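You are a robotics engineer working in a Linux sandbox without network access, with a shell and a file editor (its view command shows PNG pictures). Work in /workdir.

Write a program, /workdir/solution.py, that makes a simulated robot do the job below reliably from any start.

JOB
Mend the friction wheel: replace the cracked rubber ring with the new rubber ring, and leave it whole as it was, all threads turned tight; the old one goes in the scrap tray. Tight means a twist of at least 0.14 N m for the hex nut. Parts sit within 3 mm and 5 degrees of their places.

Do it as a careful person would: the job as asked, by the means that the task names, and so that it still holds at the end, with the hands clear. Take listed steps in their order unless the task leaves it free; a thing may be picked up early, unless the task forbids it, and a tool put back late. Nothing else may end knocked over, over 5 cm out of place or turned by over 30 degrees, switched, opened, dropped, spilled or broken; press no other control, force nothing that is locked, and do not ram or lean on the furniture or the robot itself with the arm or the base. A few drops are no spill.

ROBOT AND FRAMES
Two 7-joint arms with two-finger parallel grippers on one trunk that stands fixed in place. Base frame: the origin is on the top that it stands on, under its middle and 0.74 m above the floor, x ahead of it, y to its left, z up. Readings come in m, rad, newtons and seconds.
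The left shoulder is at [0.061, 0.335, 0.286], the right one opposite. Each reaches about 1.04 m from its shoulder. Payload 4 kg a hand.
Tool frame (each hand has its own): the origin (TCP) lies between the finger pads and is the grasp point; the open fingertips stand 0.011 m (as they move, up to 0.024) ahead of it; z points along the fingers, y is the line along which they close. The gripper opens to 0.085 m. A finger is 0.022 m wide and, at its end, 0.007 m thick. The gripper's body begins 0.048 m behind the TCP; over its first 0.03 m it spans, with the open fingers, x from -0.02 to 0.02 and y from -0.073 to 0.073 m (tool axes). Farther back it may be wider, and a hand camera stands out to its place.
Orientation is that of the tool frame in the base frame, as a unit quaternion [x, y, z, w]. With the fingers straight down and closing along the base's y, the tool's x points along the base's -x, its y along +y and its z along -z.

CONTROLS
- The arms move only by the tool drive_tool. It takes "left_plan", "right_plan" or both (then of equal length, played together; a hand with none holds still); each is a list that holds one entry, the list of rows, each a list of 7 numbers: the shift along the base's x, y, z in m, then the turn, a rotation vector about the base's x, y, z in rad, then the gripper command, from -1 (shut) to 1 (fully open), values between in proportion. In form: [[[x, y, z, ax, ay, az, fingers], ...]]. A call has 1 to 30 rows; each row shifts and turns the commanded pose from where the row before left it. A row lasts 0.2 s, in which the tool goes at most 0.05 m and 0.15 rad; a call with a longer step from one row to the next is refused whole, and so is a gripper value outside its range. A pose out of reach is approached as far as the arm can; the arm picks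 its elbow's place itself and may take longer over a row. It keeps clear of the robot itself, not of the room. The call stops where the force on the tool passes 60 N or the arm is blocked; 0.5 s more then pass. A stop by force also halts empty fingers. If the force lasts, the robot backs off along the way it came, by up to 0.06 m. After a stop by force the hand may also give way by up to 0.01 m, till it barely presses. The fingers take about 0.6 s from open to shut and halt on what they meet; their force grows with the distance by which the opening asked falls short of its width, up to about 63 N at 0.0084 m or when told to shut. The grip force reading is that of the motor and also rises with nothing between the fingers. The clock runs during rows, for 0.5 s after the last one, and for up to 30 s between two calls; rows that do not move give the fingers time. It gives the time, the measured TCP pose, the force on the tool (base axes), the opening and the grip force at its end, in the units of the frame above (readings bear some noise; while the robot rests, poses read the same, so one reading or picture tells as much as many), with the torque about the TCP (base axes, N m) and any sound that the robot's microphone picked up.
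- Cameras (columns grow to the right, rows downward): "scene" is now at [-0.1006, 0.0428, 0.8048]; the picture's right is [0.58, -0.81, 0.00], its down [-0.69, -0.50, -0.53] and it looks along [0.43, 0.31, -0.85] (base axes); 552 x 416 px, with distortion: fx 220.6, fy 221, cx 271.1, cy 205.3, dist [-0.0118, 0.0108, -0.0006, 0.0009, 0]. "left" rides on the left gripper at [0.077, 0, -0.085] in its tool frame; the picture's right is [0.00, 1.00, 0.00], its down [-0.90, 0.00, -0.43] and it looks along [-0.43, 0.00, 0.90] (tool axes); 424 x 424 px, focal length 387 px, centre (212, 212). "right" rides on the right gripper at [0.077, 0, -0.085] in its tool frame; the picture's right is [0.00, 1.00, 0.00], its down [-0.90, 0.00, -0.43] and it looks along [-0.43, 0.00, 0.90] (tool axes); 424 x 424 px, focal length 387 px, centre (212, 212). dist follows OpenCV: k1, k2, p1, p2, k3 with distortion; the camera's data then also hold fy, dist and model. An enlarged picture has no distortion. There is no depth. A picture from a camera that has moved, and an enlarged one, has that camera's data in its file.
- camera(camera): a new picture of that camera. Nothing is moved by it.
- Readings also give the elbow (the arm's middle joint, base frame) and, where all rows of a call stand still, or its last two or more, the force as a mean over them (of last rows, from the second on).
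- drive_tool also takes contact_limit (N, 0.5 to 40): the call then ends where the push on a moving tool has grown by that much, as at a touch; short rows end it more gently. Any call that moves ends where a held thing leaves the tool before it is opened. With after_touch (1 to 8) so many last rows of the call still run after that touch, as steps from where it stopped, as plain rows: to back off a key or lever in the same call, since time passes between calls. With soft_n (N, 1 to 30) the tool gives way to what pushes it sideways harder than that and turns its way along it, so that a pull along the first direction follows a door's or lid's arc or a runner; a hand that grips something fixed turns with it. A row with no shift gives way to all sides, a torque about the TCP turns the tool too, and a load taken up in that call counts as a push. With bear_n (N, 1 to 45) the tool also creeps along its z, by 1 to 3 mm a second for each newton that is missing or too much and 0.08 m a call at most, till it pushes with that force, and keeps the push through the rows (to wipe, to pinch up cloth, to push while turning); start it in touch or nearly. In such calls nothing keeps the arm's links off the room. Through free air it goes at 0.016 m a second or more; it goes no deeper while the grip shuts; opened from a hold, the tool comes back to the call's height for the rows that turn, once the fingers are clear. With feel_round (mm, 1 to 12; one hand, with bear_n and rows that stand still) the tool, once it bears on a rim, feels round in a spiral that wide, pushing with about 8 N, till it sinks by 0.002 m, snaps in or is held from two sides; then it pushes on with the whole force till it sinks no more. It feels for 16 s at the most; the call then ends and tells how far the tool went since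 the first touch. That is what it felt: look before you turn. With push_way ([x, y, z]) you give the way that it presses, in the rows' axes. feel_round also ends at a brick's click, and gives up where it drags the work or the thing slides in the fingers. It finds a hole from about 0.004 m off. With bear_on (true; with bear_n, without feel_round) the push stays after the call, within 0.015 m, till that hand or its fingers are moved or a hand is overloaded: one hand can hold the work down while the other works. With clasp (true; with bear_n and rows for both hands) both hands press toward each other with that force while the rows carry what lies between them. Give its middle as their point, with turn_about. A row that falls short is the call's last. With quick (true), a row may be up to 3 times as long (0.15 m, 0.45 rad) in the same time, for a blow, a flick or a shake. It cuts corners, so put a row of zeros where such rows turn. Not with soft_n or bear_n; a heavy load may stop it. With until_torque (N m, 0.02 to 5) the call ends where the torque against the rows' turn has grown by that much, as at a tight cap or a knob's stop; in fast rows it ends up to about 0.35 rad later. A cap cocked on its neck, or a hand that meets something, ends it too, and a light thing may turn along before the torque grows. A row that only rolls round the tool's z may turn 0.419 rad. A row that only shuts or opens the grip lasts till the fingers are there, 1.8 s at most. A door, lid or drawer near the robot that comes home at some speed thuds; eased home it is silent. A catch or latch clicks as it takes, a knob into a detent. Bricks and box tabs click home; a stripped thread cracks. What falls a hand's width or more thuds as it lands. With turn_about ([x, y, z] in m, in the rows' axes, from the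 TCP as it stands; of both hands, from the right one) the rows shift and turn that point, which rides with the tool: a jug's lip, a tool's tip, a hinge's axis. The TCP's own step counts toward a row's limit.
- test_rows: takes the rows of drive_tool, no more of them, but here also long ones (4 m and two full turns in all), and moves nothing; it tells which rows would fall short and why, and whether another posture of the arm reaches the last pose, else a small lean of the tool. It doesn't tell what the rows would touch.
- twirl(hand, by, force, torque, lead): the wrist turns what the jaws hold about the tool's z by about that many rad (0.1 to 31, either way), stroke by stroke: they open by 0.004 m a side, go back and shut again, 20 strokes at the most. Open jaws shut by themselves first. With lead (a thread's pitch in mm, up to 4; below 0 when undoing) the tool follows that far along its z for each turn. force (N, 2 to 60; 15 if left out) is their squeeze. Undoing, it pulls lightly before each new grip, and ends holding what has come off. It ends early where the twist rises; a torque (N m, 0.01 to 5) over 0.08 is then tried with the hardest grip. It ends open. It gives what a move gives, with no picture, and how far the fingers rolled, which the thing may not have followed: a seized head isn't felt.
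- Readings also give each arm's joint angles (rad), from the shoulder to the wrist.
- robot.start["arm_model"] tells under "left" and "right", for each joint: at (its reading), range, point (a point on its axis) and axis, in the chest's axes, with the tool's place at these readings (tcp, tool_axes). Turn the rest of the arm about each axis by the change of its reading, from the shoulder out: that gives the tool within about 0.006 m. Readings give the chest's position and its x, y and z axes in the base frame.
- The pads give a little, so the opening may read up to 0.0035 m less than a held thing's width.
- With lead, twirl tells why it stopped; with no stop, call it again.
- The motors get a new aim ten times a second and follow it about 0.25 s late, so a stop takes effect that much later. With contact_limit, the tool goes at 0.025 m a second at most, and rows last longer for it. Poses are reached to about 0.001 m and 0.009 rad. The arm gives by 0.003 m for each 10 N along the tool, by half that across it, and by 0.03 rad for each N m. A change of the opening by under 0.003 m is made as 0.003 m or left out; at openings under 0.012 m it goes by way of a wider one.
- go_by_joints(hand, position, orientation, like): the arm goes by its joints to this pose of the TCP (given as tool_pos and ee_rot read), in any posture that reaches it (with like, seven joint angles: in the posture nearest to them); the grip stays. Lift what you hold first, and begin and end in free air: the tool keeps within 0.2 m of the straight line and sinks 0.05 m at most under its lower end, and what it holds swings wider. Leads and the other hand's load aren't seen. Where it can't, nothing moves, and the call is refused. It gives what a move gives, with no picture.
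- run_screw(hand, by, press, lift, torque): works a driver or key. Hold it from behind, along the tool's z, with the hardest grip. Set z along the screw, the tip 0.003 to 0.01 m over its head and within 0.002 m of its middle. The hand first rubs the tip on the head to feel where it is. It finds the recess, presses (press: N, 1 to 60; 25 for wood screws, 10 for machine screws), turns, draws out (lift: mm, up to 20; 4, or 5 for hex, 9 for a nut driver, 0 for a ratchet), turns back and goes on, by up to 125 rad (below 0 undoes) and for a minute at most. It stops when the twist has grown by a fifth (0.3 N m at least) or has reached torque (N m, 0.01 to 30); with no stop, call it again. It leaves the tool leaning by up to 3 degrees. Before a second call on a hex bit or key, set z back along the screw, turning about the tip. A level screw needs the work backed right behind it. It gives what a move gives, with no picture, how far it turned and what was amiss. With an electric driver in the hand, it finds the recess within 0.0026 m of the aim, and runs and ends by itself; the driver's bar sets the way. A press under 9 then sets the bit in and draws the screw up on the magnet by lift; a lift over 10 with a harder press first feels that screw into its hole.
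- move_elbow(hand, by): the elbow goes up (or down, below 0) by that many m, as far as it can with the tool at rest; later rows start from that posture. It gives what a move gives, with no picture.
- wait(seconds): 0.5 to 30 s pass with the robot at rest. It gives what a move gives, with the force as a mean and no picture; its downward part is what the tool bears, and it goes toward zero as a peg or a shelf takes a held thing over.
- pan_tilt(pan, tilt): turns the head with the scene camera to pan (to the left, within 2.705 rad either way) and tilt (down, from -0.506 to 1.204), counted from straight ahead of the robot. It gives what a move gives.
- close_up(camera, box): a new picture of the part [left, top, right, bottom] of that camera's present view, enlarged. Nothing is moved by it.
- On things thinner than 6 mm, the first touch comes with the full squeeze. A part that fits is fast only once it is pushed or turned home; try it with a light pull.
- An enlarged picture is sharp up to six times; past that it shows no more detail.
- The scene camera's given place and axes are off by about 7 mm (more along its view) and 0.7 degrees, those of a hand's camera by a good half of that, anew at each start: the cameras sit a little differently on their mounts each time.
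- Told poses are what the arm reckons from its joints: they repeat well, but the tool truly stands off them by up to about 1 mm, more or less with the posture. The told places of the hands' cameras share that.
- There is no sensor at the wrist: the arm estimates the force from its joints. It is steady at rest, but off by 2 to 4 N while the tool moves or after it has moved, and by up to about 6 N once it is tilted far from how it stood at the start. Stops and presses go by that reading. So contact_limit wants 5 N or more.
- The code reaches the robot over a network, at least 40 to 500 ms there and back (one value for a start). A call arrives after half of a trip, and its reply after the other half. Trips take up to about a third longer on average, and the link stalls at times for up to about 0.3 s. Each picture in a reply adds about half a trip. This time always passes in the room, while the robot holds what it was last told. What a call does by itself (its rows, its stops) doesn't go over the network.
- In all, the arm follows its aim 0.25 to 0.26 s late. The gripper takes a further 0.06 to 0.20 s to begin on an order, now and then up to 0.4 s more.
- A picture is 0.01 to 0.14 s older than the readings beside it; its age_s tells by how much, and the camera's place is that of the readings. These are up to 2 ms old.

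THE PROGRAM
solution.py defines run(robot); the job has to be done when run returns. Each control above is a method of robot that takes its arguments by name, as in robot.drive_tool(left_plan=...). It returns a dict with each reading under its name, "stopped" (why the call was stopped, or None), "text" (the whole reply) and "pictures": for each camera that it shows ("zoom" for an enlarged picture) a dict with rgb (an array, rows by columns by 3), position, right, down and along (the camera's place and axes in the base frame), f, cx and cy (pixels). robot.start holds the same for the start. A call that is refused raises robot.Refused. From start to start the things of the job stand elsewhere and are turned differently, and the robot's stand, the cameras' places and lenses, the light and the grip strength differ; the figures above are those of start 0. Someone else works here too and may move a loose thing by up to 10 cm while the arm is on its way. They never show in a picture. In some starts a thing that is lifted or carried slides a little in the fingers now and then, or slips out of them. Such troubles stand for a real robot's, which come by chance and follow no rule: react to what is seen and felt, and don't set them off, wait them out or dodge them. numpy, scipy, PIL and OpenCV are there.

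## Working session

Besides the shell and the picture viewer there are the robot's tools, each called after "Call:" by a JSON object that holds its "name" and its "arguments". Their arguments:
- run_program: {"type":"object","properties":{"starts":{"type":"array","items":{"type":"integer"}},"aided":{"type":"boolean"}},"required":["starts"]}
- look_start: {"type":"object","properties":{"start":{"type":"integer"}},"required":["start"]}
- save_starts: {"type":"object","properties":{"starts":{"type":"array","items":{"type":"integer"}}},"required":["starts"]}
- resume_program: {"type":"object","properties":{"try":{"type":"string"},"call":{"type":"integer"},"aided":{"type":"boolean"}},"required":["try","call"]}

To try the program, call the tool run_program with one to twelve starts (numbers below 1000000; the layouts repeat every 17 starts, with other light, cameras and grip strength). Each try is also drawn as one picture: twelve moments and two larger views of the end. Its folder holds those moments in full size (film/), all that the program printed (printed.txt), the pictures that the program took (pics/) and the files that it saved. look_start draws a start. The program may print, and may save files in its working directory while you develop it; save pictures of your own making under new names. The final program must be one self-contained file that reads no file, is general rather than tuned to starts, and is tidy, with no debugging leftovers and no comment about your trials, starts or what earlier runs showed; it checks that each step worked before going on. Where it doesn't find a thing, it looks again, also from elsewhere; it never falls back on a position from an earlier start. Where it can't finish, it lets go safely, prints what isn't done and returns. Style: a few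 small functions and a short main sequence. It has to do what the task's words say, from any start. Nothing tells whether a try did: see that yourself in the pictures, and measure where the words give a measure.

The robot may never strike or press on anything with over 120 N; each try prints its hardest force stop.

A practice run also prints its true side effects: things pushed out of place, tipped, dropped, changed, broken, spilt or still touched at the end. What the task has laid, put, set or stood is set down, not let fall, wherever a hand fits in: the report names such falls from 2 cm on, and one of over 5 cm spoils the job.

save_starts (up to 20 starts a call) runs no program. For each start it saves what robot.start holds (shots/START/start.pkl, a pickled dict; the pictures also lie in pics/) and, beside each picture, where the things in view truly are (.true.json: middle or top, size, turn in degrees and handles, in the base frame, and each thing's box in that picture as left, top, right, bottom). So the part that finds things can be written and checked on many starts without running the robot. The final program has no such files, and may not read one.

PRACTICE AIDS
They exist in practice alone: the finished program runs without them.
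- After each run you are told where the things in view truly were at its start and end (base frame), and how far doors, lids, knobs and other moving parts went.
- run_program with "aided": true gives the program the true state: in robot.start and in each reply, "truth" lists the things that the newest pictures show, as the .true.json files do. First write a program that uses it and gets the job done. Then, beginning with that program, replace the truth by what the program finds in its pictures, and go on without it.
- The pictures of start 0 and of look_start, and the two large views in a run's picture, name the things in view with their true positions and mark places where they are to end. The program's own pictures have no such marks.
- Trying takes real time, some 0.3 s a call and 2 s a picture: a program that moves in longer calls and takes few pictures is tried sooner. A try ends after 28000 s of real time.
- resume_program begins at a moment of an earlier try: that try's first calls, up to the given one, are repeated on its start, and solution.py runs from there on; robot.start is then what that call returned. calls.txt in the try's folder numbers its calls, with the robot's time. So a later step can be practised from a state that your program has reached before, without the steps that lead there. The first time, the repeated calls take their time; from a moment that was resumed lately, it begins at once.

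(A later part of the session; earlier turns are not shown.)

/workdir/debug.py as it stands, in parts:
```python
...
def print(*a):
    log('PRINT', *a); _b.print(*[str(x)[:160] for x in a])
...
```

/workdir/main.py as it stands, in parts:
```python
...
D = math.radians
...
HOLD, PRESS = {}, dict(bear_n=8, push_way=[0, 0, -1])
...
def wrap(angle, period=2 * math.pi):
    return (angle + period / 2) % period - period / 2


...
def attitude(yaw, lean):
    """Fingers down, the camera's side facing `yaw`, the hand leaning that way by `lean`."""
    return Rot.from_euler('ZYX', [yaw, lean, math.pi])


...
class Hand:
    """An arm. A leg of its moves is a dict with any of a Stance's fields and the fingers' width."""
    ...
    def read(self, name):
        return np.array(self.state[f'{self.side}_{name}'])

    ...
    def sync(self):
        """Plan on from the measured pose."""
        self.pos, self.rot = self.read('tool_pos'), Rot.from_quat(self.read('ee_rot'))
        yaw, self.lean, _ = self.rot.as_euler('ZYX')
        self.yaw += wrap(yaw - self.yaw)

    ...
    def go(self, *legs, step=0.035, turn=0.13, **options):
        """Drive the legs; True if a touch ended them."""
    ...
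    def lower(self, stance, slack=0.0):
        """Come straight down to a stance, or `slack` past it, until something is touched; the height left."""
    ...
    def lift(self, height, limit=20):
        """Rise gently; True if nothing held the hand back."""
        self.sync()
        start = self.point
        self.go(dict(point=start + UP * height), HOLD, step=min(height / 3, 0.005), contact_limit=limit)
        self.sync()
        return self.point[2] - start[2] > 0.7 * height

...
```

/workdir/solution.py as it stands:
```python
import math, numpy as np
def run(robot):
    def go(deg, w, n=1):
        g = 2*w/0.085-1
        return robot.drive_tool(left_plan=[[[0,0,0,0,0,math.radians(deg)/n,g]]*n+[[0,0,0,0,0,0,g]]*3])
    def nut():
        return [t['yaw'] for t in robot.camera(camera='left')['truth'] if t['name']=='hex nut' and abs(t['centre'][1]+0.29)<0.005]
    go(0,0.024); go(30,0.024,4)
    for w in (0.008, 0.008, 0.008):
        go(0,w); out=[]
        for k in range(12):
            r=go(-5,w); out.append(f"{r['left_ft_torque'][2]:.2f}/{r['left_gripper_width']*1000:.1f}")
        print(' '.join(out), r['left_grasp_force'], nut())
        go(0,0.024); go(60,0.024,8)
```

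Call:
{"name": "resume_program", "arguments": {"try": "runs/027_start36", "call": 433, "aided": true}}

```text
start 36: the program ran to its end; ended at 1251 s after 50 calls; force stops 0; side effects: none; picture: runs/028_start36/film.png
truly, at the start (base frame, m): new rubber ring middle [0.248, -0.514, 0.007], turned 108.0 degrees; side plate middle [0.2, -0.32, 0.056], turned 90.0 degrees; hex nut middle [0.165, -0.32, 0.055], turned 90.0 degrees; hex nut middle [0.217, -0.35, 0.055], turned 90.0 degrees; cracked rubber ring middle [0.2, -0.32, 0.04], turned 90.0 degrees; scrap top [0.278, -0.074, 0.004], turned 113.0 degrees; scrap tray middle [0.278, -0.074, 0.015], turned 113.0 degrees
truly, at the end (base frame, m): new rubber ring middle [0.201, -0.319, 0.04], turned -157.0 degrees; side plate middle [0.2, -0.32, 0.055], turned 90.0 degrees; hex nut middle [0.165, -0.32, 0.062], turned 60.0 degrees; hex nut middle [0.217, -0.35, 0.062], turned 60.0 degrees; hex nut middle [0.217, -0.29, 0.055], turned 38.0 degrees; cracked rubber ring middle [0.278, -0.072, 0.011], turned 157.0 degrees; socket wrench middle [0.075, -0.169, 0.057], turned 109.0 degrees; wrench stand middle [0.075, -0.169, 0.019], turned 109.0 degrees; scrap tray middle [0.278, -0.074, 0.015], turned 113.0 degrees; leaflet middle [-0.147, -0.271, 0.133], turned 88.0 degrees
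-0.06/14.9 -0.13/14.9 -0.28/14.9 -0.28/14.9 -0.26/14.9 -0.23/14.9 -0.20/14.9 -0.27/14.9 -0.35/14.3 -0.31/13.9 -0.43/13.3 -0.33/12.7 32.0 [60.0]
0.01/13.3 0.04/13.3 -0.11/13.3 -0.10/13.3 0.10/13.6 -0.08/13.9 -0.17/14.3 0.00/14.9 -0.09/14.9 -0.14/14.9 -0.19/14.9 -0.20/14.9 36.6 [39.0]
-0.32/14.3 -0.14/13.9 -0.31/13.6 -0.34/13.3 0.05/13.3 -0.02/13.9 -0.07/14.3 0.03/14.3 -0.11/14.9 -0.05/14.9 -0.20/14.9 -0.03/14.9 38.6 [38.0]
```

```bash
cd /workdir; grep -A8 ">> break_loose  right 0" runs/027_start36/log.txt | cut -c1-170; cat > exp.py <<'EOF'


def run(robot):
    h = Hand(robot, 'right'); h.width = 0
    h.tip = -attitude(0, D(25)).inv().apply([0, 0, 0.091]); h.sync()
    y0 = h.yaw; out = []
    def nuts():
        return [t['yaw'] for t in robot.camera(camera='right')['truth'] + robot.camera(camera='scene')['truth'] if t['name'] == 'hex nut']
    for k in range(1, 28):
        h.go(dict(yaw=y0 - D(5) * k), HOLD, HOLD)
        snd = [x for x in h.state['text'].split('\n') if 'heard' in x.lower()]
        h2 = Rot.from_quat(h.read('ee_rot')).as_euler('ZYX')[0]
        F = h.read('force'); lever = h.rot.apply(h.tip)
        out.append(f"{math.degrees(wrap(h2 - y0)):.0f}:{h.read('ft_torque')[2]:.2f}{snd or ''}{nuts() if k % 3 == 0 else ''}")
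        if snd: break
    print(' '.join(out))
EOF
cat main.py exp.py > solution.py
```

```text
>> break_loose  right 0 t=65
   #36 drive r t=70 tip [ 0.2177 -0.2889  0.0921] y-40 l25 w0.0155 g62 F [2 1 0] q [-0.3  0.1 -0.2 -0.4]  
   #37 drive r t=73 tip [ 0.2162 -0.2882  0.0598] y-40 l25 w0.0155 g62 F [ 2 -2  2] q [-0.3  0.2 -0.1 -0.4] contact_limit=7 stopped in row 11 (right hand): the force on t
<< put  right  -> -0.0002
   #38 drive r t=78 tip [ 0.217  -0.2899  0.0598] y25 l25 w0.0155 g62 F [ 1 -1  8] q [ 0.   0.3 -0.4 -0.1] bear_n=8 
   #39 drive r t=79 tip [ 0.2165 -0.2892  0.0717] y25 l25 w0.0155 g62 F [ 1 -1  1] q [-0.   0.3 -0.4 -0. ] contact_limit=20 
   #40 drive r t=85 tip [ 0.2156 -0.2887  0.0599] y-40 l25 w0.0155 g62 F [0 0 4] q [-0.3  0.2 -0.1 -0.4] contact_limit=7 stopped in row 28 (right hand): the force on the 
   #41 drive r t=103 tip [ 0.2182 -0.2916  0.0584] y-39 l25 w0.0155 g62 F [ 0 -2  8] q [-0.3  0.2 -0.1 -0.4] feel_round=3 bear_n=8 
   #42 drive r t=107 tip [ 0.2196 -0.2905  0.0506] y24 l25 w0.0155 g62 F [-1  2  2] q [ 0.   0.3 -0.3 -0.1] bear_n=8 
```

Call:
{"name": "resume_program", "arguments": {"try": "runs/027_start36", "call": 42, "aided": true}}

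```text
start 36: the program crashed; ended at 143 s after 37 calls; force stops 0; side effects: fw wrench is still touched; picture: runs/029_start36/film.png
truly, at the start (base frame, m): new rubber ring middle [0.248, -0.514, 0.007], turned 108.0 degrees; side plate middle [0.2, -0.32, 0.056], turned 90.0 degrees; hex nut middle [0.165, -0.32, 0.055], turned 90.0 degrees; hex nut middle [0.217, -0.35, 0.055], turned 90.0 degrees; cracked rubber ring middle [0.2, -0.32, 0.04], turned 90.0 degrees; scrap top [0.278, -0.074, 0.004], turned 113.0 degrees; scrap tray middle [0.278, -0.074, 0.015], turned 113.0 degrees
truly, at the end (base frame, m): new rubber ring middle [0.248, -0.514, 0.007], turned 108.0 degrees; side plate middle [0.2, -0.32, 0.056], turned 90.0 degrees; hex nut middle [0.165, -0.32, 0.055], turned 91.0 degrees; hex nut middle [0.217, -0.35, 0.055], turned 90.0 degrees; cracked rubber ring middle [0.2, -0.32, 0.04], turned 90.0 degrees; scrap top [0.278, -0.074, 0.004], turned 113.0 degrees; socket wrench middle [0.217, -0.29, 0.101], turned -37.0 degrees; wrench stand middle [0.075, -0.169, 0.019], turned 109.0 degrees; scrap tray middle [0.278, -0.074, 0.015], turned 113.0 degrees; leaflet middle [-0.147, -0.271, 0.133], turned 88.0 degrees
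Traceback (most recent call last):
  File "solution.py", line 962, in run
    h.go(dict(yaw=y0 - D(5) * k), HOLD, HOLD)
    ~~~~^^^^^^^^^^^^^^^^^^^^^^^^^^^^^^^^^^^^^
  File "solution.py", line 327, in go
    raise Trouble(f'the {self.side} arm stopped: {stopped}')
<run_path>.Trouble: the right arm stopped: out of reach
```

```bash
cd /workdir; python3 - <<'EOF'
s=open('exp.py').read()
s=s.replace("        h.go(dict(yaw=y0 - D(5) * k), HOLD, HOLD)\n","        try: h.go(dict(yaw=y0 - D(5) * k), HOLD, HOLD)\n        except Trouble: out.append(h.state['text'][:200]); break\n")
s=s.replace("{nuts() if k % 3 == 0 else ''}","/{h.read('gripper_width')*1000:.0f}").replace("    print(' '.join(out))","    print(' '.join(out)); h.lift(0.04); print(nuts())")
open('exp.py','w').write(s)
EOF
cat main.py exp.py > solution.py
```

```text
(no output)
```

Call:
{"name": "resume_program", "arguments": {"try": "runs/027_start36", "call": 42, "aided": true}}

```text
start 36: the program ran to its end; ended at 140 s after 26 calls; force stops 0; side effects: fw wrench is still touched; picture: runs/030_start36/film.png
truly, at the start (base frame, m): new rubber ring middle [0.248, -0.514, 0.007], turned 108.0 degrees; side plate middle [0.2, -0.32, 0.056], turned 90.0 degrees; hex nut middle [0.165, -0.32, 0.055], turned 90.0 degrees; hex nut middle [0.217, -0.35, 0.055], turned 90.0 degrees; cracked rubber ring middle [0.2, -0.32, 0.04], turned 90.0 degrees; scrap top [0.278, -0.074, 0.004], turned 113.0 degrees; scrap tray middle [0.278, -0.074, 0.015], turned 113.0 degrees
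truly, at the end (base frame, m): new rubber ring middle [0.248, -0.514, 0.007], turned 108.0 degrees; side plate middle [0.2, -0.32, 0.056], turned 90.0 degrees; hex nut middle [0.165, -0.32, 0.055], turned 91.0 degrees; hex nut middle [0.217, -0.35, 0.055], turned 90.0 degrees; cracked rubber ring middle [0.2, -0.32, 0.04], turned 90.0 degrees; scrap top [0.278, -0.074, 0.004], turned 113.0 degrees; socket wrench middle [0.217, -0.29, 0.101], turned -37.0 degrees; wrench stand middle [0.075, -0.169, 0.019], turned 109.0 degrees; scrap tray middle [0.278, -0.074, 0.015], turned 113.0 degrees; leaflet middle [-0.147, -0.271, 0.133], turned 88.0 degrees
-5:0.05/16 -10:0.10/16 -15:0.10/16 -20:0.25/16 -25:-0.03/16 -30:0.01/16 -35:0.08/16 -40:0.11/16 -45:0.24/16 -50:0.38/16 -55:0.67/16 -59:0.65/16 -63:1.79/16 -66:2.35/18 -72:2.63/20 -76:2.97/23 -81:3.19/26 -85:3.47/30 -89:3.84/33 -93:4.29/36 -97:5.04/40 -100:6.00/42 clock: 137.8
left_tool_pos: [0.3506, 0.3351, 0.1951]
left_ee_rot: [1.0, 0.0, 0.0, 0.0]
left_force: [0.1, -0.6, -0.8]
left_ft_torque: [0.1, -0.14, -0.17]
left_gripper_width: 0.0853
left_grasp_force: 0.
[91.0, 90.0, 91.0, 90.0]
```

```bash
cd /workdir; f() { cut -c1-$1 | sed 's/ q \[[^]]*\]//'; }; grep -B14 -A3 "PRINT Trying" runs/027_start34/log.txt | f 190; echo; grep -B9 -A14 "PRINT Trying" runs/027_start40/log.txt | f 190; echo; grep -B5 -A18 "PRINT Trying" runs/027_start47/log.txt | f 220
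```

```text
   #318 drive l t=880 tip [0.1998 0.2808 0.0337] y-76 l20 w0.0163 g48 F [-2  1  2]  
   #319 drive l t=882 tip [0.2011 0.279  0.0631] y-75 l20 w0.0160 g47 F [ 2  0 -5] contact_limit=20 
<< take  left cracked ring -1.5708 [0.2005 0.2796 0.033 ] y-75 l20 -> True
   #321 drive l t=887 tip [0.241  0.615  0.1653] y29 l20 w0.0148 g69 F [ 0 -3 -1]  
   #322 camera left ('cracked', [0.243, 0.618, 0.169], -163.0, 4)
<< sight  scrap tray  0.0200 -> False
<< sight  scrap tray  -> True [ 0.2587  0.6745  0.     -0.4325]
   #324 drive l t=892 tip [0.259  0.6742 0.2445] y110 l20 w0.0148 g68 F [ 0 -1 -4]  
   #325 camera left ('cracked', [0.258, 0.675, 0.25], -82.0, 4)
<< sight  scrap tray  0.0200 -> False
<< sight  scrap tray  -> True [ 0.22    0.6345  0.     -0.5218]
   #327 drive l t=894 tip [0.2194 0.6343 0.1653] y105 l20 w0.0148 g69 F [ 2 -2 -2]  
   #328 camera left ('cracked', [0.219, 0.636, 0.17], -87.0, 4)
<< sight  scrap tray  0.0200 -> True [ 0.2423  0.6164  0.     -0.2774]
PRINT Trying again: the scrap tray does not show
   #329 drive l t=897 tip [0.2198 0.6348 0.1859] y105 l20 w0.0148 g69 F [ 1 -2 -3] contact_limit=20 
>> set_aside  left  t=897
<< spots cracked ring ['left'] 6 [0.34 0.42 0.  ]

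<< bring  new ring   -> None
>> bring  side plate   t=818
<< choose_grip  right side plate  -> (1.0472 [ 0.2198 -0.0613  0.    ] y60 l0)
>> take  right side plate 1.0472 [ 0.2198 -0.0613  0.    ] y60 l0 t=818
   #329 drive r t=823 tip [ 0.2193 -0.0614  0.091 ] y60 l-0 w0.0446 g0 F [0 0 0]  
   #330 camera right ('new rub', [0.15, 0.129, 0.04], 159.0, 0)
<< sight  side plate  -> True [ 0.2202 -0.0609  0.      0.0021]
   #331 drive r t=829 tip [ 0.2203 -0.0609 -0.0005] y60 l-0 w0.0446 g0 F [-2  2 -2] contact_limit=7 
   #332 drive r t=830 tip [ 0.2203 -0.061  -0.0005] y60 l0 w0.0202 g0 F [-2  1 -1]  
PRINT Trying again: the grip on the side plate failed
   #333 drive r t=833 tip [ 0.2206 -0.0611  0.0548] y60 l0 w0.0281 g0 F [-1 -1 -1]  
>> park  right t=833
   #334 drive r t=837 tip [ 0.351  -0.3344  0.1697] y-0 l0 w0.0853 g0 F [-2 -1  1]  
<< park  right -> None
<< choose_grip  right side plate  -> (1.0472 [ 0.2202 -0.0609  0.    ] y60 l0)
>> take  right side plate 1.0472 [ 0.2202 -0.0609  0.    ] y60 l0 t=837
   #337 drive r t=842 tip [ 0.2201 -0.0609  0.0446] y60 l-0 w0.0454 g0 F [-2  0 -1]  
   #338 camera right ('side pl', [0.192, -0.128, 0.009], 148.0, 0)
<< sight  side plate  -> True [ 0.1914 -0.1299  0.     -0.0238]
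<< take  right side plate 1.0472 [ 0.2202 -0.0609  0.    ] y60 l0 -> False
<< choose_grip  right side plate  -> (1.0472 [ 0.1914 -0.1299  0.    ] y59 l12)
>> take  right side plate 1.0472 [ 0.1914 -0.1299  0.    ] y59 l12 t=842
   #341 drive r t=846 tip [ 0.1914 -0.1297  0.0477] y59 l12 w0.0454 g0 F [ 0  0 -2]  
   #342 camera right

   #339 camera right ('side pl', [0.151, 0.07, 0.056], -90.0, 0)
<< sight  first nut  -> True [0.2004 0.1795 0.     0.5308]
   #340 drive r t=821 tip [0.2005 0.1789 0.0008] y61 l0 w0.0246 g0 F [0 1 1] contact_limit=7 
   #341 drive r t=823 tip [0.2005 0.1788 0.0008] y61 l0 w0.0133 g21 F [-1  1  1]  
   #342 drive r t=825 tip [0.2002 0.1792 0.0309] y60 l0 w0.0090 g0 F [0 1 0] contact_limit=20 stopped in row 7 (right hand): the held thing left the tool; the comma
PRINT Trying again: the right arm stopped: stopped in row 7 (right hand): the held thing left the tool; the commanded pose is now the measured one
   #343 drive r t=827 tip [0.1997 0.1791 0.0829] y60 l0 w0.0168 g0 F [0 1 0]  
>> park  right t=827
   #344 drive r t=834 tip [ 0.3511 -0.3353  0.1694] y0 l0 w0.0850 g0 F [0 1 1]  
<< park  right -> None
<< choose_grip  right first nut  -> (0.5236 [0.2002 0.1792 0.    ] y60 l0)
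>> take  right first nut 0.5236 [0.2002 0.1792 0.    ] y60 l0 t=834
   #347 drive r t=841 tip [0.1996 0.1787 0.1329] y61 l0 w0.0242 g0 F [-1  0  1]  
   #348 camera right ('hex nut', [0.201, 0.179, 0.005], -30.0, 0)
<< sight  first nut  -> True [0.2013 0.1795 0.     0.5397]
   #349 drive r t=848 tip [0.2014 0.1794 0.0014] y61 l0 w0.0242 g0 F [-1  1  1] contact_limit=7 
   #350 drive r t=850 tip [0.2014 0.1796 0.0022] y61 l0 w0.0133 g24 F [-1  1  2]  
   #351 drive r t=852 tip [0.2025 0.1798 0.0312] y61 l0 w0.0133 g24 F [0 0 0] contact_limit=20 
<< take  right first nut 0.5236 [0.2002 0.1792 0.    ] y60 l0 -> True
   #353 drive r t=854 tip [0.1851 0.0697 0.0936] y30 l-0 w0.0133 g25 F [0 1 0]  
   #354 drive r t=857 tip [0.1848 0.0702 0.0571] y30 l-0 w0.0129 g24 F [0 1 1] contact_limit=7 stopped in row 11 (right hand): the force on the tool changed by as mu
<< put  right  -> -0.0004
>> attach first nut right -0.0004 t=857
   #355 drive r t=860 tip [0.1848 0.0699 0.0568] y-30 l-0 w0.0129 g24 F [0 0 4] bear_n=5 
```

```bash
cd /workdir; for s in 34 35 36 37 40 46 47; do echo == $s; sed -n '/spots cracked/,$p' runs/027_start$s/log.txt | awk '/spots cracked/ {print; next} />> bring/ {printf "\n%s %s: ", $3, $4} /<< put/ {printf "%s ", $NF} /feel_round/ {printf "FEEL "} />> set_aside/ {printf "ASIDE "} /<< take/ {printf "[%s %s] ", $3, $NF}' | tr '\n' ';' | sed 's/<< spots cracked ring//g' | cut -c1-700; echo; done
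```

```text
== 34
 ['right'] 6 [ 0.34 -0.1   0.  ]; ['left'] 6 [0.34 0.42 0.  ]; ['left', 'right'] 6 [ 0.34 -0.1   0.  ];;cracked ring: [left True] ASIDE  ['left'] 6 [0.34 0.42 0.  ];0.0049 [left True] 0.0007 ;new ring: [right False] [right True] -0.0001 ;side plate: [right True] 0.0001 ;first nut: [right True] 0.0011 ;second nut: [right True] -0.0002 ;third nut: [right True] 0.0009 

== 35
 ['left'] 6 [0.34 0.26 0.  ]; ['right'] 6 [ 0.34 -0.38  0.  ]; ['left', 'right'] 6 [0.34 0.26 0.  ];;cracked ring: [left True] 0.0001 ;new ring: [right True] 0.0068 FEEL ;side plate: [left True] 0.0039 FEEL ASIDE -0.0002 [left True] 0.0044 FEEL ASIDE 0.0001 [left True] 0.0036 FEEL ;first nut: [left True] -0.0006 ;second nut: [left True] -0.0005 ;third nut: [left False] [left True] -0.0000 

== 36
 ['left'] 6 [0.16 0.12 0.  ]; ['right'] 6 [ 0.2  -0.66  0.  ]; ['left', 'right'] 5 [0.16 0.12 0.  ];;cracked ring: [left True] -0.0001 ;new ring: [right True] 0.0005 ;side plate: [left True] -0.0002 ;first nut: [left True] 0.0011 ;second nut: [left True] 0.0000 ;third nut: [left True] -0.0002 

== 37
 ['left'] 2 [0.16 0.16 0.  ]; ['right'] 6 [ 0.34 -0.44  0.  ]; ['left', 'right'] 2 [0.16 0.16 0.  ];;cracked ring: [left True] -0.0001 ;new ring: [left True] -0.0001 ;side plate: [left True] 0.0002 ;first nut: [left True] -0.0003 ;second nut: [left True] -0.0001 ;third nut: [left True] -0.0003 

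== 40
 ['right'] 6 [ 0.3 -0.2  0. ]; ['left'] 6 [ 0.26 -0.2   0.  ]; ['left', 'right'] 6 [ 0.3 -0.2  0. ];;cracked ring: [right True] -0.0002 ;new ring: [right False] [right True] 0.0003 ;side plate: [right False] [right True] -0.0004 ;first nut: [right True] -0.0001 ;second nut: [right True] -0.0001 ;third nut: [right True] 0.0003 

== 46
 ['left'] 4 [0.32 0.38 0.  ]; ['right'] 6 [ 0.32 -0.58  0.  ]; ['left', 'right'] 1 [0.2  0.22 0.  ];;cracked ring: [left True] 0.0001 ;new ring: [left False] [left True] -0.0001 ;side plate: [left True] 0.0002 ;first nut: [left True] -0.0002 ;second nut: [left True] -0.0005 ;third nut: [left True] 0.0001 

== 47
 ['right'] 6 [ 0.36 -0.4   0.  ]; ['left'] 6 [0.32 0.5  0.  ]; ['left', 'right'] 0 ;;cracked ring: [right True] -0.0003 ;new ring: [right True] 0.0001 ;side plate: [right True] 0.0003 ;first nut: [right True] -0.0004 ;second nut: [right True] -0.0001 ;third nut: [right True] 0.0001 
```

```bash
cd /workdir && cat mk.sh && sed -n 1,330p main.py
```

```text
#!/bin/bash
# practice build: main.py + optional patch files + logging
cat main.py "$@" debug.py > solution.py && python3 -m py_compile solution.py && python3 -m pyflakes main.py 2>/dev/null; wc -l main.py
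"""Replace the cracked rubber ring of the friction wheel with the new one.

The arm beside the wheel breaks the nuts loose with the wrench. The other arm, which has
room to stand upright, takes the wheel apart, changes the ring and puts it together again.
"""
import math
from collections import namedtuple

import cv2
import numpy as np
from scipy.optimize import least_squares
from scipy.spatial.transform import Rotation as Rot

D = math.radians
UP = np.array([0.0, 0.0, 1.0])
TRIES = 8

# The robot: tool-frame points, the hand as balls (x, y, z, radius), and the room to leave round its posts.
OPEN = 0.085
FINGERTIPS, WRIST = np.array([0, 0, 0.0245]), np.array([0, 0, -0.31])
BALLS = np.array([(x, side * y, z, r) for side in (-1, 1) for x, y, z, r in
                  ((0, 0.018, 0.012, 0.012), (0, 0.04, -0.025, 0.02), (0, 0.05, -0.07, 0.025), (0.075, 0.025, -0.095, 0.025))])
POSTS = (((0.0, 0.0), 0.16), ((0.06, 0.33), 0.14), ((0.06, -0.33), 0.14))
HOLD, PRESS = {}, dict(bear_n=8, push_way=[0, 0, -1])

# The wheel: heights of the seats, and the thread.
RING_SEAT, PLATE_SEAT, NUT_SEAT, THREAD_START, NUT_TOP = 0.033, 0.047, 0.05, 0.0575, 0.06
STUD_CIRCLE, STROKE_RISE = 0.035, 0.00125 / 6


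FINAL = {'first nut': 0.009, 'second nut': 0.007, 'third nut': 0.004}


class Trouble(Exception):
    """A step did not work."""


def wrap(angle, period=2 * math.pi):
    return (angle + period / 2) % period - period / 2


def at(xy, z):
    return np.array([xy[0], xy[1], z], float)


def ray(angle):
    return np.stack([np.cos(angle), np.sin(angle)], -1)


def bearing(v):
    return math.atan2(v[1], v[0])


def gap(a, b):
    return math.hypot(a[0] - b[0], a[1] - b[1])


def spokes(count, first=0.0):
    return first + np.arange(count) * 2 * math.pi / count


def attitude(yaw, lean):
    """Fingers down, the camera's side facing `yaw`, the hand leaning that way by `lean`."""
    return Rot.from_euler('ZYX', [yaw, lean, math.pi])


# ---------------------------------------------------------------- what the things look like

# Weights on log(red, green, blue) that make a material stand out by about 1.
BRASS, STEEL, RED, BLACK = np.array([(0, 2, -2), (3, 0, -3), (2, -2, 0), (-0.6, -0.6, -0.6)])

# An outline. grain: the step of a search; period: the turn after which it looks the same, 0 if round.
Shape = namedtuple('Shape', 'grain period radius height edges')
# How a thing is taken: `wall` from its axis and `rise` over its foot, by the tool's point `pad`.
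Grasp = namedtuple('Grasp', 'turns leans wall rise pad opening squeeze width')


def rim(tint, radius, foot, top, count, centre=(0, 0)):
    """Edge points (x, y, normal, foot, top, tint) of a round wall; a negative radius is a hole."""
    return [[*(centre + radius * n), *n, foot, top, *tint] for n in ray(spokes(count))]


def flats(tint, sides, foot, top):
    """Edge points of a prism; a side is its distance from the axis, its width and its number of points."""
    return [[*(depth * n + width * s * np.array([-n[1], n[0]])), *n, foot, top, *tint]
            for n, (depth, width, count) in zip(ray(spokes(len(sides))), sides) for s in np.linspace(-0.35, 0.35, count)]


def holes(radius, foot, top):
    return [e for centre in STUD_CIRCLE * ray(spokes(3)) for e in rim(BRASS, -radius, foot, top, 10, centre)]


def ring_shape(tint):
    return Shape(0.006, 0, 0.063, 0.014, np.array(rim(tint, 0.063, 0.002, 0.012, 24) + rim(tint, -0.046, 0.002, 0.012, 24)))


DISC = Shape(0.008, 0, 0.07, 0.066, np.array(rim(BRASS, 0.056, 0.048, 0.05, 24)))
WHEEL = Shape(0.004, D(120), 0.07, 0.066, np.array(
    rim(BRASS, 0.056, 0.048, 0.05, 36) + rim(BRASS, -0.0115, 0.062, 0.062, 12) + holes(0.0073, NUT_TOP, NUT_TOP)))
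PLATE = Shape(0.003, D(120), 0.056, 0.017, np.array(rim(BRASS, 0.056, 0.001, 0.003, 36) + holes(0.0048, 0, 0.003)))
NUT = Shape(0.0015, D(60), 0.008, 0.01, np.array(
    flats(STEEL, [(0.0065, 0.0075, 3)] * 6, 0.01, 0.01) + rim(BLACK, 0.004, 0.01, 0.01, 6)))
NEW_RING, OLD_RING, SCRAP_RING = ring_shape(BLACK), ring_shape(STEEL), ring_shape(-RED)
TRAY = Shape(0.012, D(90), 0.115, 0.03, np.array(flats(RED, [(0.085, 0.17, 5)] * 4, 0.004, 0.03)))
STAND = Shape(0.005, D(90), 0.05, 0.038, np.array(flats(BLACK, [(0.035, 0.07, 5)] * 4, 0, 0.038)))
WRENCH = Shape(0.006, D(180), 0.047, 0.102, np.array(
    [e for tint in (RED, BRASS) for e in flats(tint, [(0.045, 0.01, 2), (0.008, 0.1, 5)] * 2, 0.087, 0.101)]))
WRENCH_REST = 0.006

NUT_GRASP = Grasp([D(30)], [0, D(12), D(20)], 0, 0.002, FINGERTIPS, 0.024, 0.009, 0.013)
PLATE_GRASP = Grasp(spokes(6), [0, D(12)], 0, 0.005, FINGERTIPS, 0.045, 0.02, 0.0327)
RING_GRASP = Grasp([D(90), D(-90)], [0, D(10), D(20)], 0.0545, 0.005, FINGERTIPS, 0.033, 0.008, 0.0182)
WRENCH_GRASP = Grasp(spokes(2), [D(25)], 0, 0.091, np.zeros(3), 0.04, 0, 0.0156)


# ---------------------------------------------------------------- seeing

class View:
    """A picture with its camera. A hand's camera is corrected by its mount, and its fingers are blanked out."""

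    def __init__(self, picture, hand=None):
        self.picture, self.hand = picture, hand
        self.image = cv2.GaussianBlur(np.log(picture['rgb'].astype(np.float32) + 12), (0, 0), 0.8)
        self.aim(hand.mount if hand else np.zeros(6))
        for side in (-1, 1) if hand else ():
            inner = hand.read('gripper_width') / 2 - 0.002
            finger = [(x, side * y, z) for x in (-0.015, 0.015)
                      for y, z in ((inner, 0.026), (inner + 0.014, 0.026), (inner, -0.035), (0.075, -0.035))]
            pixels = self.project(hand.read('tool_pos') + Rot.from_quat(hand.read('ee_rot')).apply(finger))
            cv2.fillConvexPoly(self.image, cv2.convexHull(pixels.astype(np.int32)), (math.nan,) * 3)

    def aim(self, mount):
        told = np.array([self.picture[k] for k in ('right', 'down', 'along')])
        self.mount = mount
        self.position = self.picture['position'] + mount[:3] @ told
        self.axes = Rot.from_rotvec(mount[3:]).as_matrix() @ told

    def project(self, points):
        p, local = self.picture, (points - self.position) @ self.axes.T
        slopes = local[..., :2] / np.maximum(local[..., 2:], 1e-3)
        return slopes * (p['f'], p.get('fy', p['f'])) + (p['cx'] - 0.5, p['cy'] - 0.5)

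    def colours(self, points):
        """Log colours at a table of points; NaN where they are out of sight."""
        return cv2.remap(self.image, self.project(points).astype(np.float32), None, cv2.INTER_LINEAR,
                         borderValue=(math.nan,) * 3)


def outline(view, shape, pose):
    """The shape's silhouette at pose (x, y, z, angle): points and their normals."""
    edges, turn = shape.edges, Rot.from_euler('z', pose[3])
    normals = turn.apply(np.c_[edges[:, 2:4], np.zeros(len(edges))])
    foot, top = (pose[:3] + turn.apply(edges[:, [0, 1, k]]) for k in (4, 5))
    facing = np.sum(normals * (view.position - top), axis=1, keepdims=True) > 0
    return np.where(facing, foot, top), normals


def contrast(view, shape, pose, shifts):
    """How well the outline shows, from 0 to 1, at each shift from the pose."""
    points, normals = outline(view, shape, pose)
    points = points + shifts[:, None]
    steps = view.colours(points - shape.grain * normals) - view.colours(points + shape.grain * normals)
    steps = np.tanh(np.einsum('ijk,jk->ij', steps, shape.edges[:, 6:]))
    return np.nansum(steps, axis=1) / np.maximum(np.isfinite(steps).sum(axis=1), 0.6 * len(normals))


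def trace(view, shape, pose, span):
    """Where the picture's edges lie within `span` of the outline: pixels, and normals weighted by contrast."""
    points, normals = outline(view, shape, pose)
    offsets = np.linspace(-span, span, 25)
    colours = view.colours(points[:, None] + offsets[:, None] * normals[:, None])
    profiles = np.einsum('ijk,ik->ij', colours, shape.edges[:, 6:])
    profiles[np.isnan(profiles).any(axis=1)] = 0
    falls = np.maximum(-np.gradient(profiles, axis=1), 0)
    peaks = np.maximum(falls - 0.5 * falls.max(axis=1, keepdims=True), 0) + 1e-9
    found = points + normals * (peaks @ offsets / peaks.sum(axis=1))[:, None]
    along = view.project(found + 0.001 * np.cross(normals, UP)) - view.project(found)
    weights = np.tanh(falls.sum(axis=1)) / (np.linalg.norm(along, axis=1) + 1e-9)
    return view.project(found), along[:, ::-1] * (1, -1) * weights[:, None]


def fit(views, shape, pose, play=(0.02, 0.02, 0, 1), mount_play=(0,) * 6):
    """The pose, and within `mount_play` the camera's mount, that lay the outline best on the edges."""
    start, scale = np.r_[pose, views[0].mount], np.r_[play, mount_play]
    free, best = scale > 0, start.copy()

    def misses(change):
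        best[free] = start[free] + change * scale[free]
        found = [change]
        for view, (pixels, normals) in zip(views, traces):
            view.aim(best[4:].copy())
            found.append(np.sum((view.project(outline(view, shape, best[:4])[0]) - pixels) * normals, axis=1))
        return np.concatenate(found)

    change, pixel = np.zeros(free.sum()), np.linalg.norm(views[0].position - pose[:3]) / views[0].picture['f']
    for span in (1.5, 0.9, 0.5):
        traces = [trace(view, shape, best[:4], max(span * shape.grain, 3 * pixel)) for view in views]
        change = least_squares(misses, change, loss='soft_l1', f_scale=0.7).x
        misses(change)
    return best[:4]


def locate(view, shape, pose, reach, taken=()):
    """The shape's pose within `reach` of the given one and off the `taken` spots; None if it does not show."""
    steps = np.arange(-reach, reach + 1e-6, shape.grain)
    shifts = np.stack(np.meshgrid(steps, steps, [0.0]), -1).reshape(-1, 3)
    centres = pose[:3] + shifts
    pixels = view.project(centres + UP * shape.height) / view.image.shape[1::-1]
    wanted = (np.abs(pixels - 0.5) < 0.7).all(axis=1) & (np.abs(centres[:, 0] - 0.18) < 0.24)
    for spot in taken:
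        wanted &= np.linalg.norm(centres[:, :2] - spot[:2], axis=1) > 1.5 * shape.radius
    shifts, count = shifts[wanted], max(1, round(shape.period / D(10)))
    best, found = 0.55, None
    for turn in wrap(np.arange(count) / count, 1) * shape.period:
        for some in np.array_split(shifts, len(shifts) // 20000 + 1) if len(shifts) else ():
            scores = contrast(view, shape, pose + (0, 0, 0, turn), some)
            if scores.max() > best:
                best, found = scores.max(), pose + (*some[scores.argmax()], turn)
    return None if found is None else fit([view], shape, found)


def bare_table(views):
    """Points of the blue top, each with its distance from anything else."""
    cells = np.stack(np.meshgrid(np.arange(0, 0.48, 0.01), np.arange(-0.8, 0.8, 0.01), [0.0]), -1)[:, :, 0]
    warmths = [view.colours(cells) @ (1, 0, -1) for view in views]
    blue = np.any([warmth < np.nanpercentile(warmth, 20) + 0.2 for warmth in warmths], axis=0).astype(np.uint8)
    room = 0.01 * cv2.distanceTransform(np.pad(blue, 1), cv2.DIST_L2, 5)[1:-1, 1:-1]
    return cells[::2, ::2].reshape(-1, 3), room[::2, ::2].ravel()


# ---------------------------------------------------------------- moving

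class Stance(namedtuple('Stance', 'point yaw lean tip', defaults=[FINGERTIPS])):
    """A pose of a hand: its tool-frame point `tip` lies at `point`."""

    def of(self, local):
        return self.point + attitude(self.yaw, self.lean).apply(local - self.tip)

    def by(self, tip):
        return self._replace(point=self.of(tip), tip=tip)

    def raised(self, height):
        return self._replace(point=self.point + UP * height)


def route(a, b, shoulder):
    """Waypoints from a to b, bent round the trunk and the arms' bases, and widely round the arm's own shoulder."""
    points = np.linspace(a[:2], b[:2], 2 + int(gap(a, b) / 0.08))
    for post, widest in (*POSTS, (shoulder, 0.27)):
        for p in points[1:-1]:
            room = min(widest, *(gap(end, post) + 0.4 * gap(end, p) for end in (a, b)))
            if gap(p, post) < room:
                p[0] = post[0] + math.sqrt(room ** 2 - (p[1] - post[1]) ** 2)
    return points


class Hand:
    """An arm. A leg of its moves is a dict with any of a Stance's fields and the fingers' width."""

    def __init__(self, robot, side):
        self.robot, self.side, self.state = robot, side, robot.start
        self.sign = 1 if side == 'left' else -1
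        self.shoulder = np.array([0.061, 0.335 * self.sign, 0.286])
        self.tip, self.width, self.mount = FINGERTIPS, OPEN, np.zeros(6)
        self.wheel = self.home = self.held = self.grip = self.aimed = None
        self.yaw = self.ahead(self.read('tool_pos')) - self.sign * self.read('joint angles')[6]
        self.sync()

    def read(self, name):
        return np.array(self.state[f'{self.side}_{name}'])

    def ahead(self, point):
        return bearing(point - self.shoulder)

    def sync(self):
        """Plan on from the measured pose."""
        self.pos, self.rot = self.read('tool_pos'), Rot.from_quat(self.read('ee_rot'))
        yaw, self.lean, _ = self.rot.as_euler('ZYX')
        self.yaw += wrap(yaw - self.yaw)

    @property
    def point(self):
        return self.pos + self.rot.apply(self.tip)

    @property
    def stance(self):
        return Stance(self.point, self.yaw, self.lean, self.tip)

    def look(self):
        return View(self.robot.camera(camera=self.side)['pictures'][self.side], self)

    def rows(self, legs, step, turn):
        pos, rot, yaw, lean, width, tip, rows = self.pos, self.rot, self.yaw, self.lean, self.width, self.tip, []
        for leg in legs:
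            tip, width = leg.get('tip', tip), leg.get('width', width)
            now = np.array([*(pos + rot.apply(tip)), yaw, lean])
            yaw, lean = leg.get('yaw', yaw), leg.get('lean', lean)
            goal = np.array([*leg.get('point', now[:3]), yaw, lean])
            sweep = math.hypot(*(goal - now)[3:])
            way = np.linalg.norm((goal - now)[:3]) + sweep * np.linalg.norm(tip)
            for q in np.linspace(now, goal, 1 + max(1, math.ceil(max(sweep / turn, way / step))))[1:]:
                r = attitude(*q[3:])
                p = q[:3] - r.apply(tip)
                rows.append([*(p - pos).tolist(), *(r * rot.inv()).as_rotvec().tolist(), min(2 * width / OPEN - 1, 1)])
                pos, rot = p, r
        return rows, (pos, rot, yaw, lean, width, tip)

    def can(self, *legs):
        try:
            reply = self.robot.test_rows(**{self.side + '_plan': [self.rows(legs, 0.6, 1.3)[0]]})
        except self.robot.Refused:
            return False
        return 'fall short' not in reply['text']

    def go(self, *legs, step=0.035, turn=0.13, **options):
        """Drive the legs; True if a touch ended them."""
        rows, goal = self.rows(legs, step, turn)
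        for i in range(0, len(rows), 30):
            self.state = self.robot.drive_tool(**{self.side + '_plan': [rows[i:i + 30]]}, **options)
            stopped = self.state['stopped'] or ('out of reach' in self.state['text'] and 'out of reach')
            if stopped:
                break
        self.pos, self.rot, self.yaw, self.lean, self.width, self.tip = goal
        if stopped:
            self.sync()
            if 'as much as was asked' not in self.state['text'] and 'feel_round' not in options:
                raise Trouble(f'the {self.side} arm stopped: {stopped}')
        return bool(stopped)

    def lower(self, stance, slack=0.0):
```

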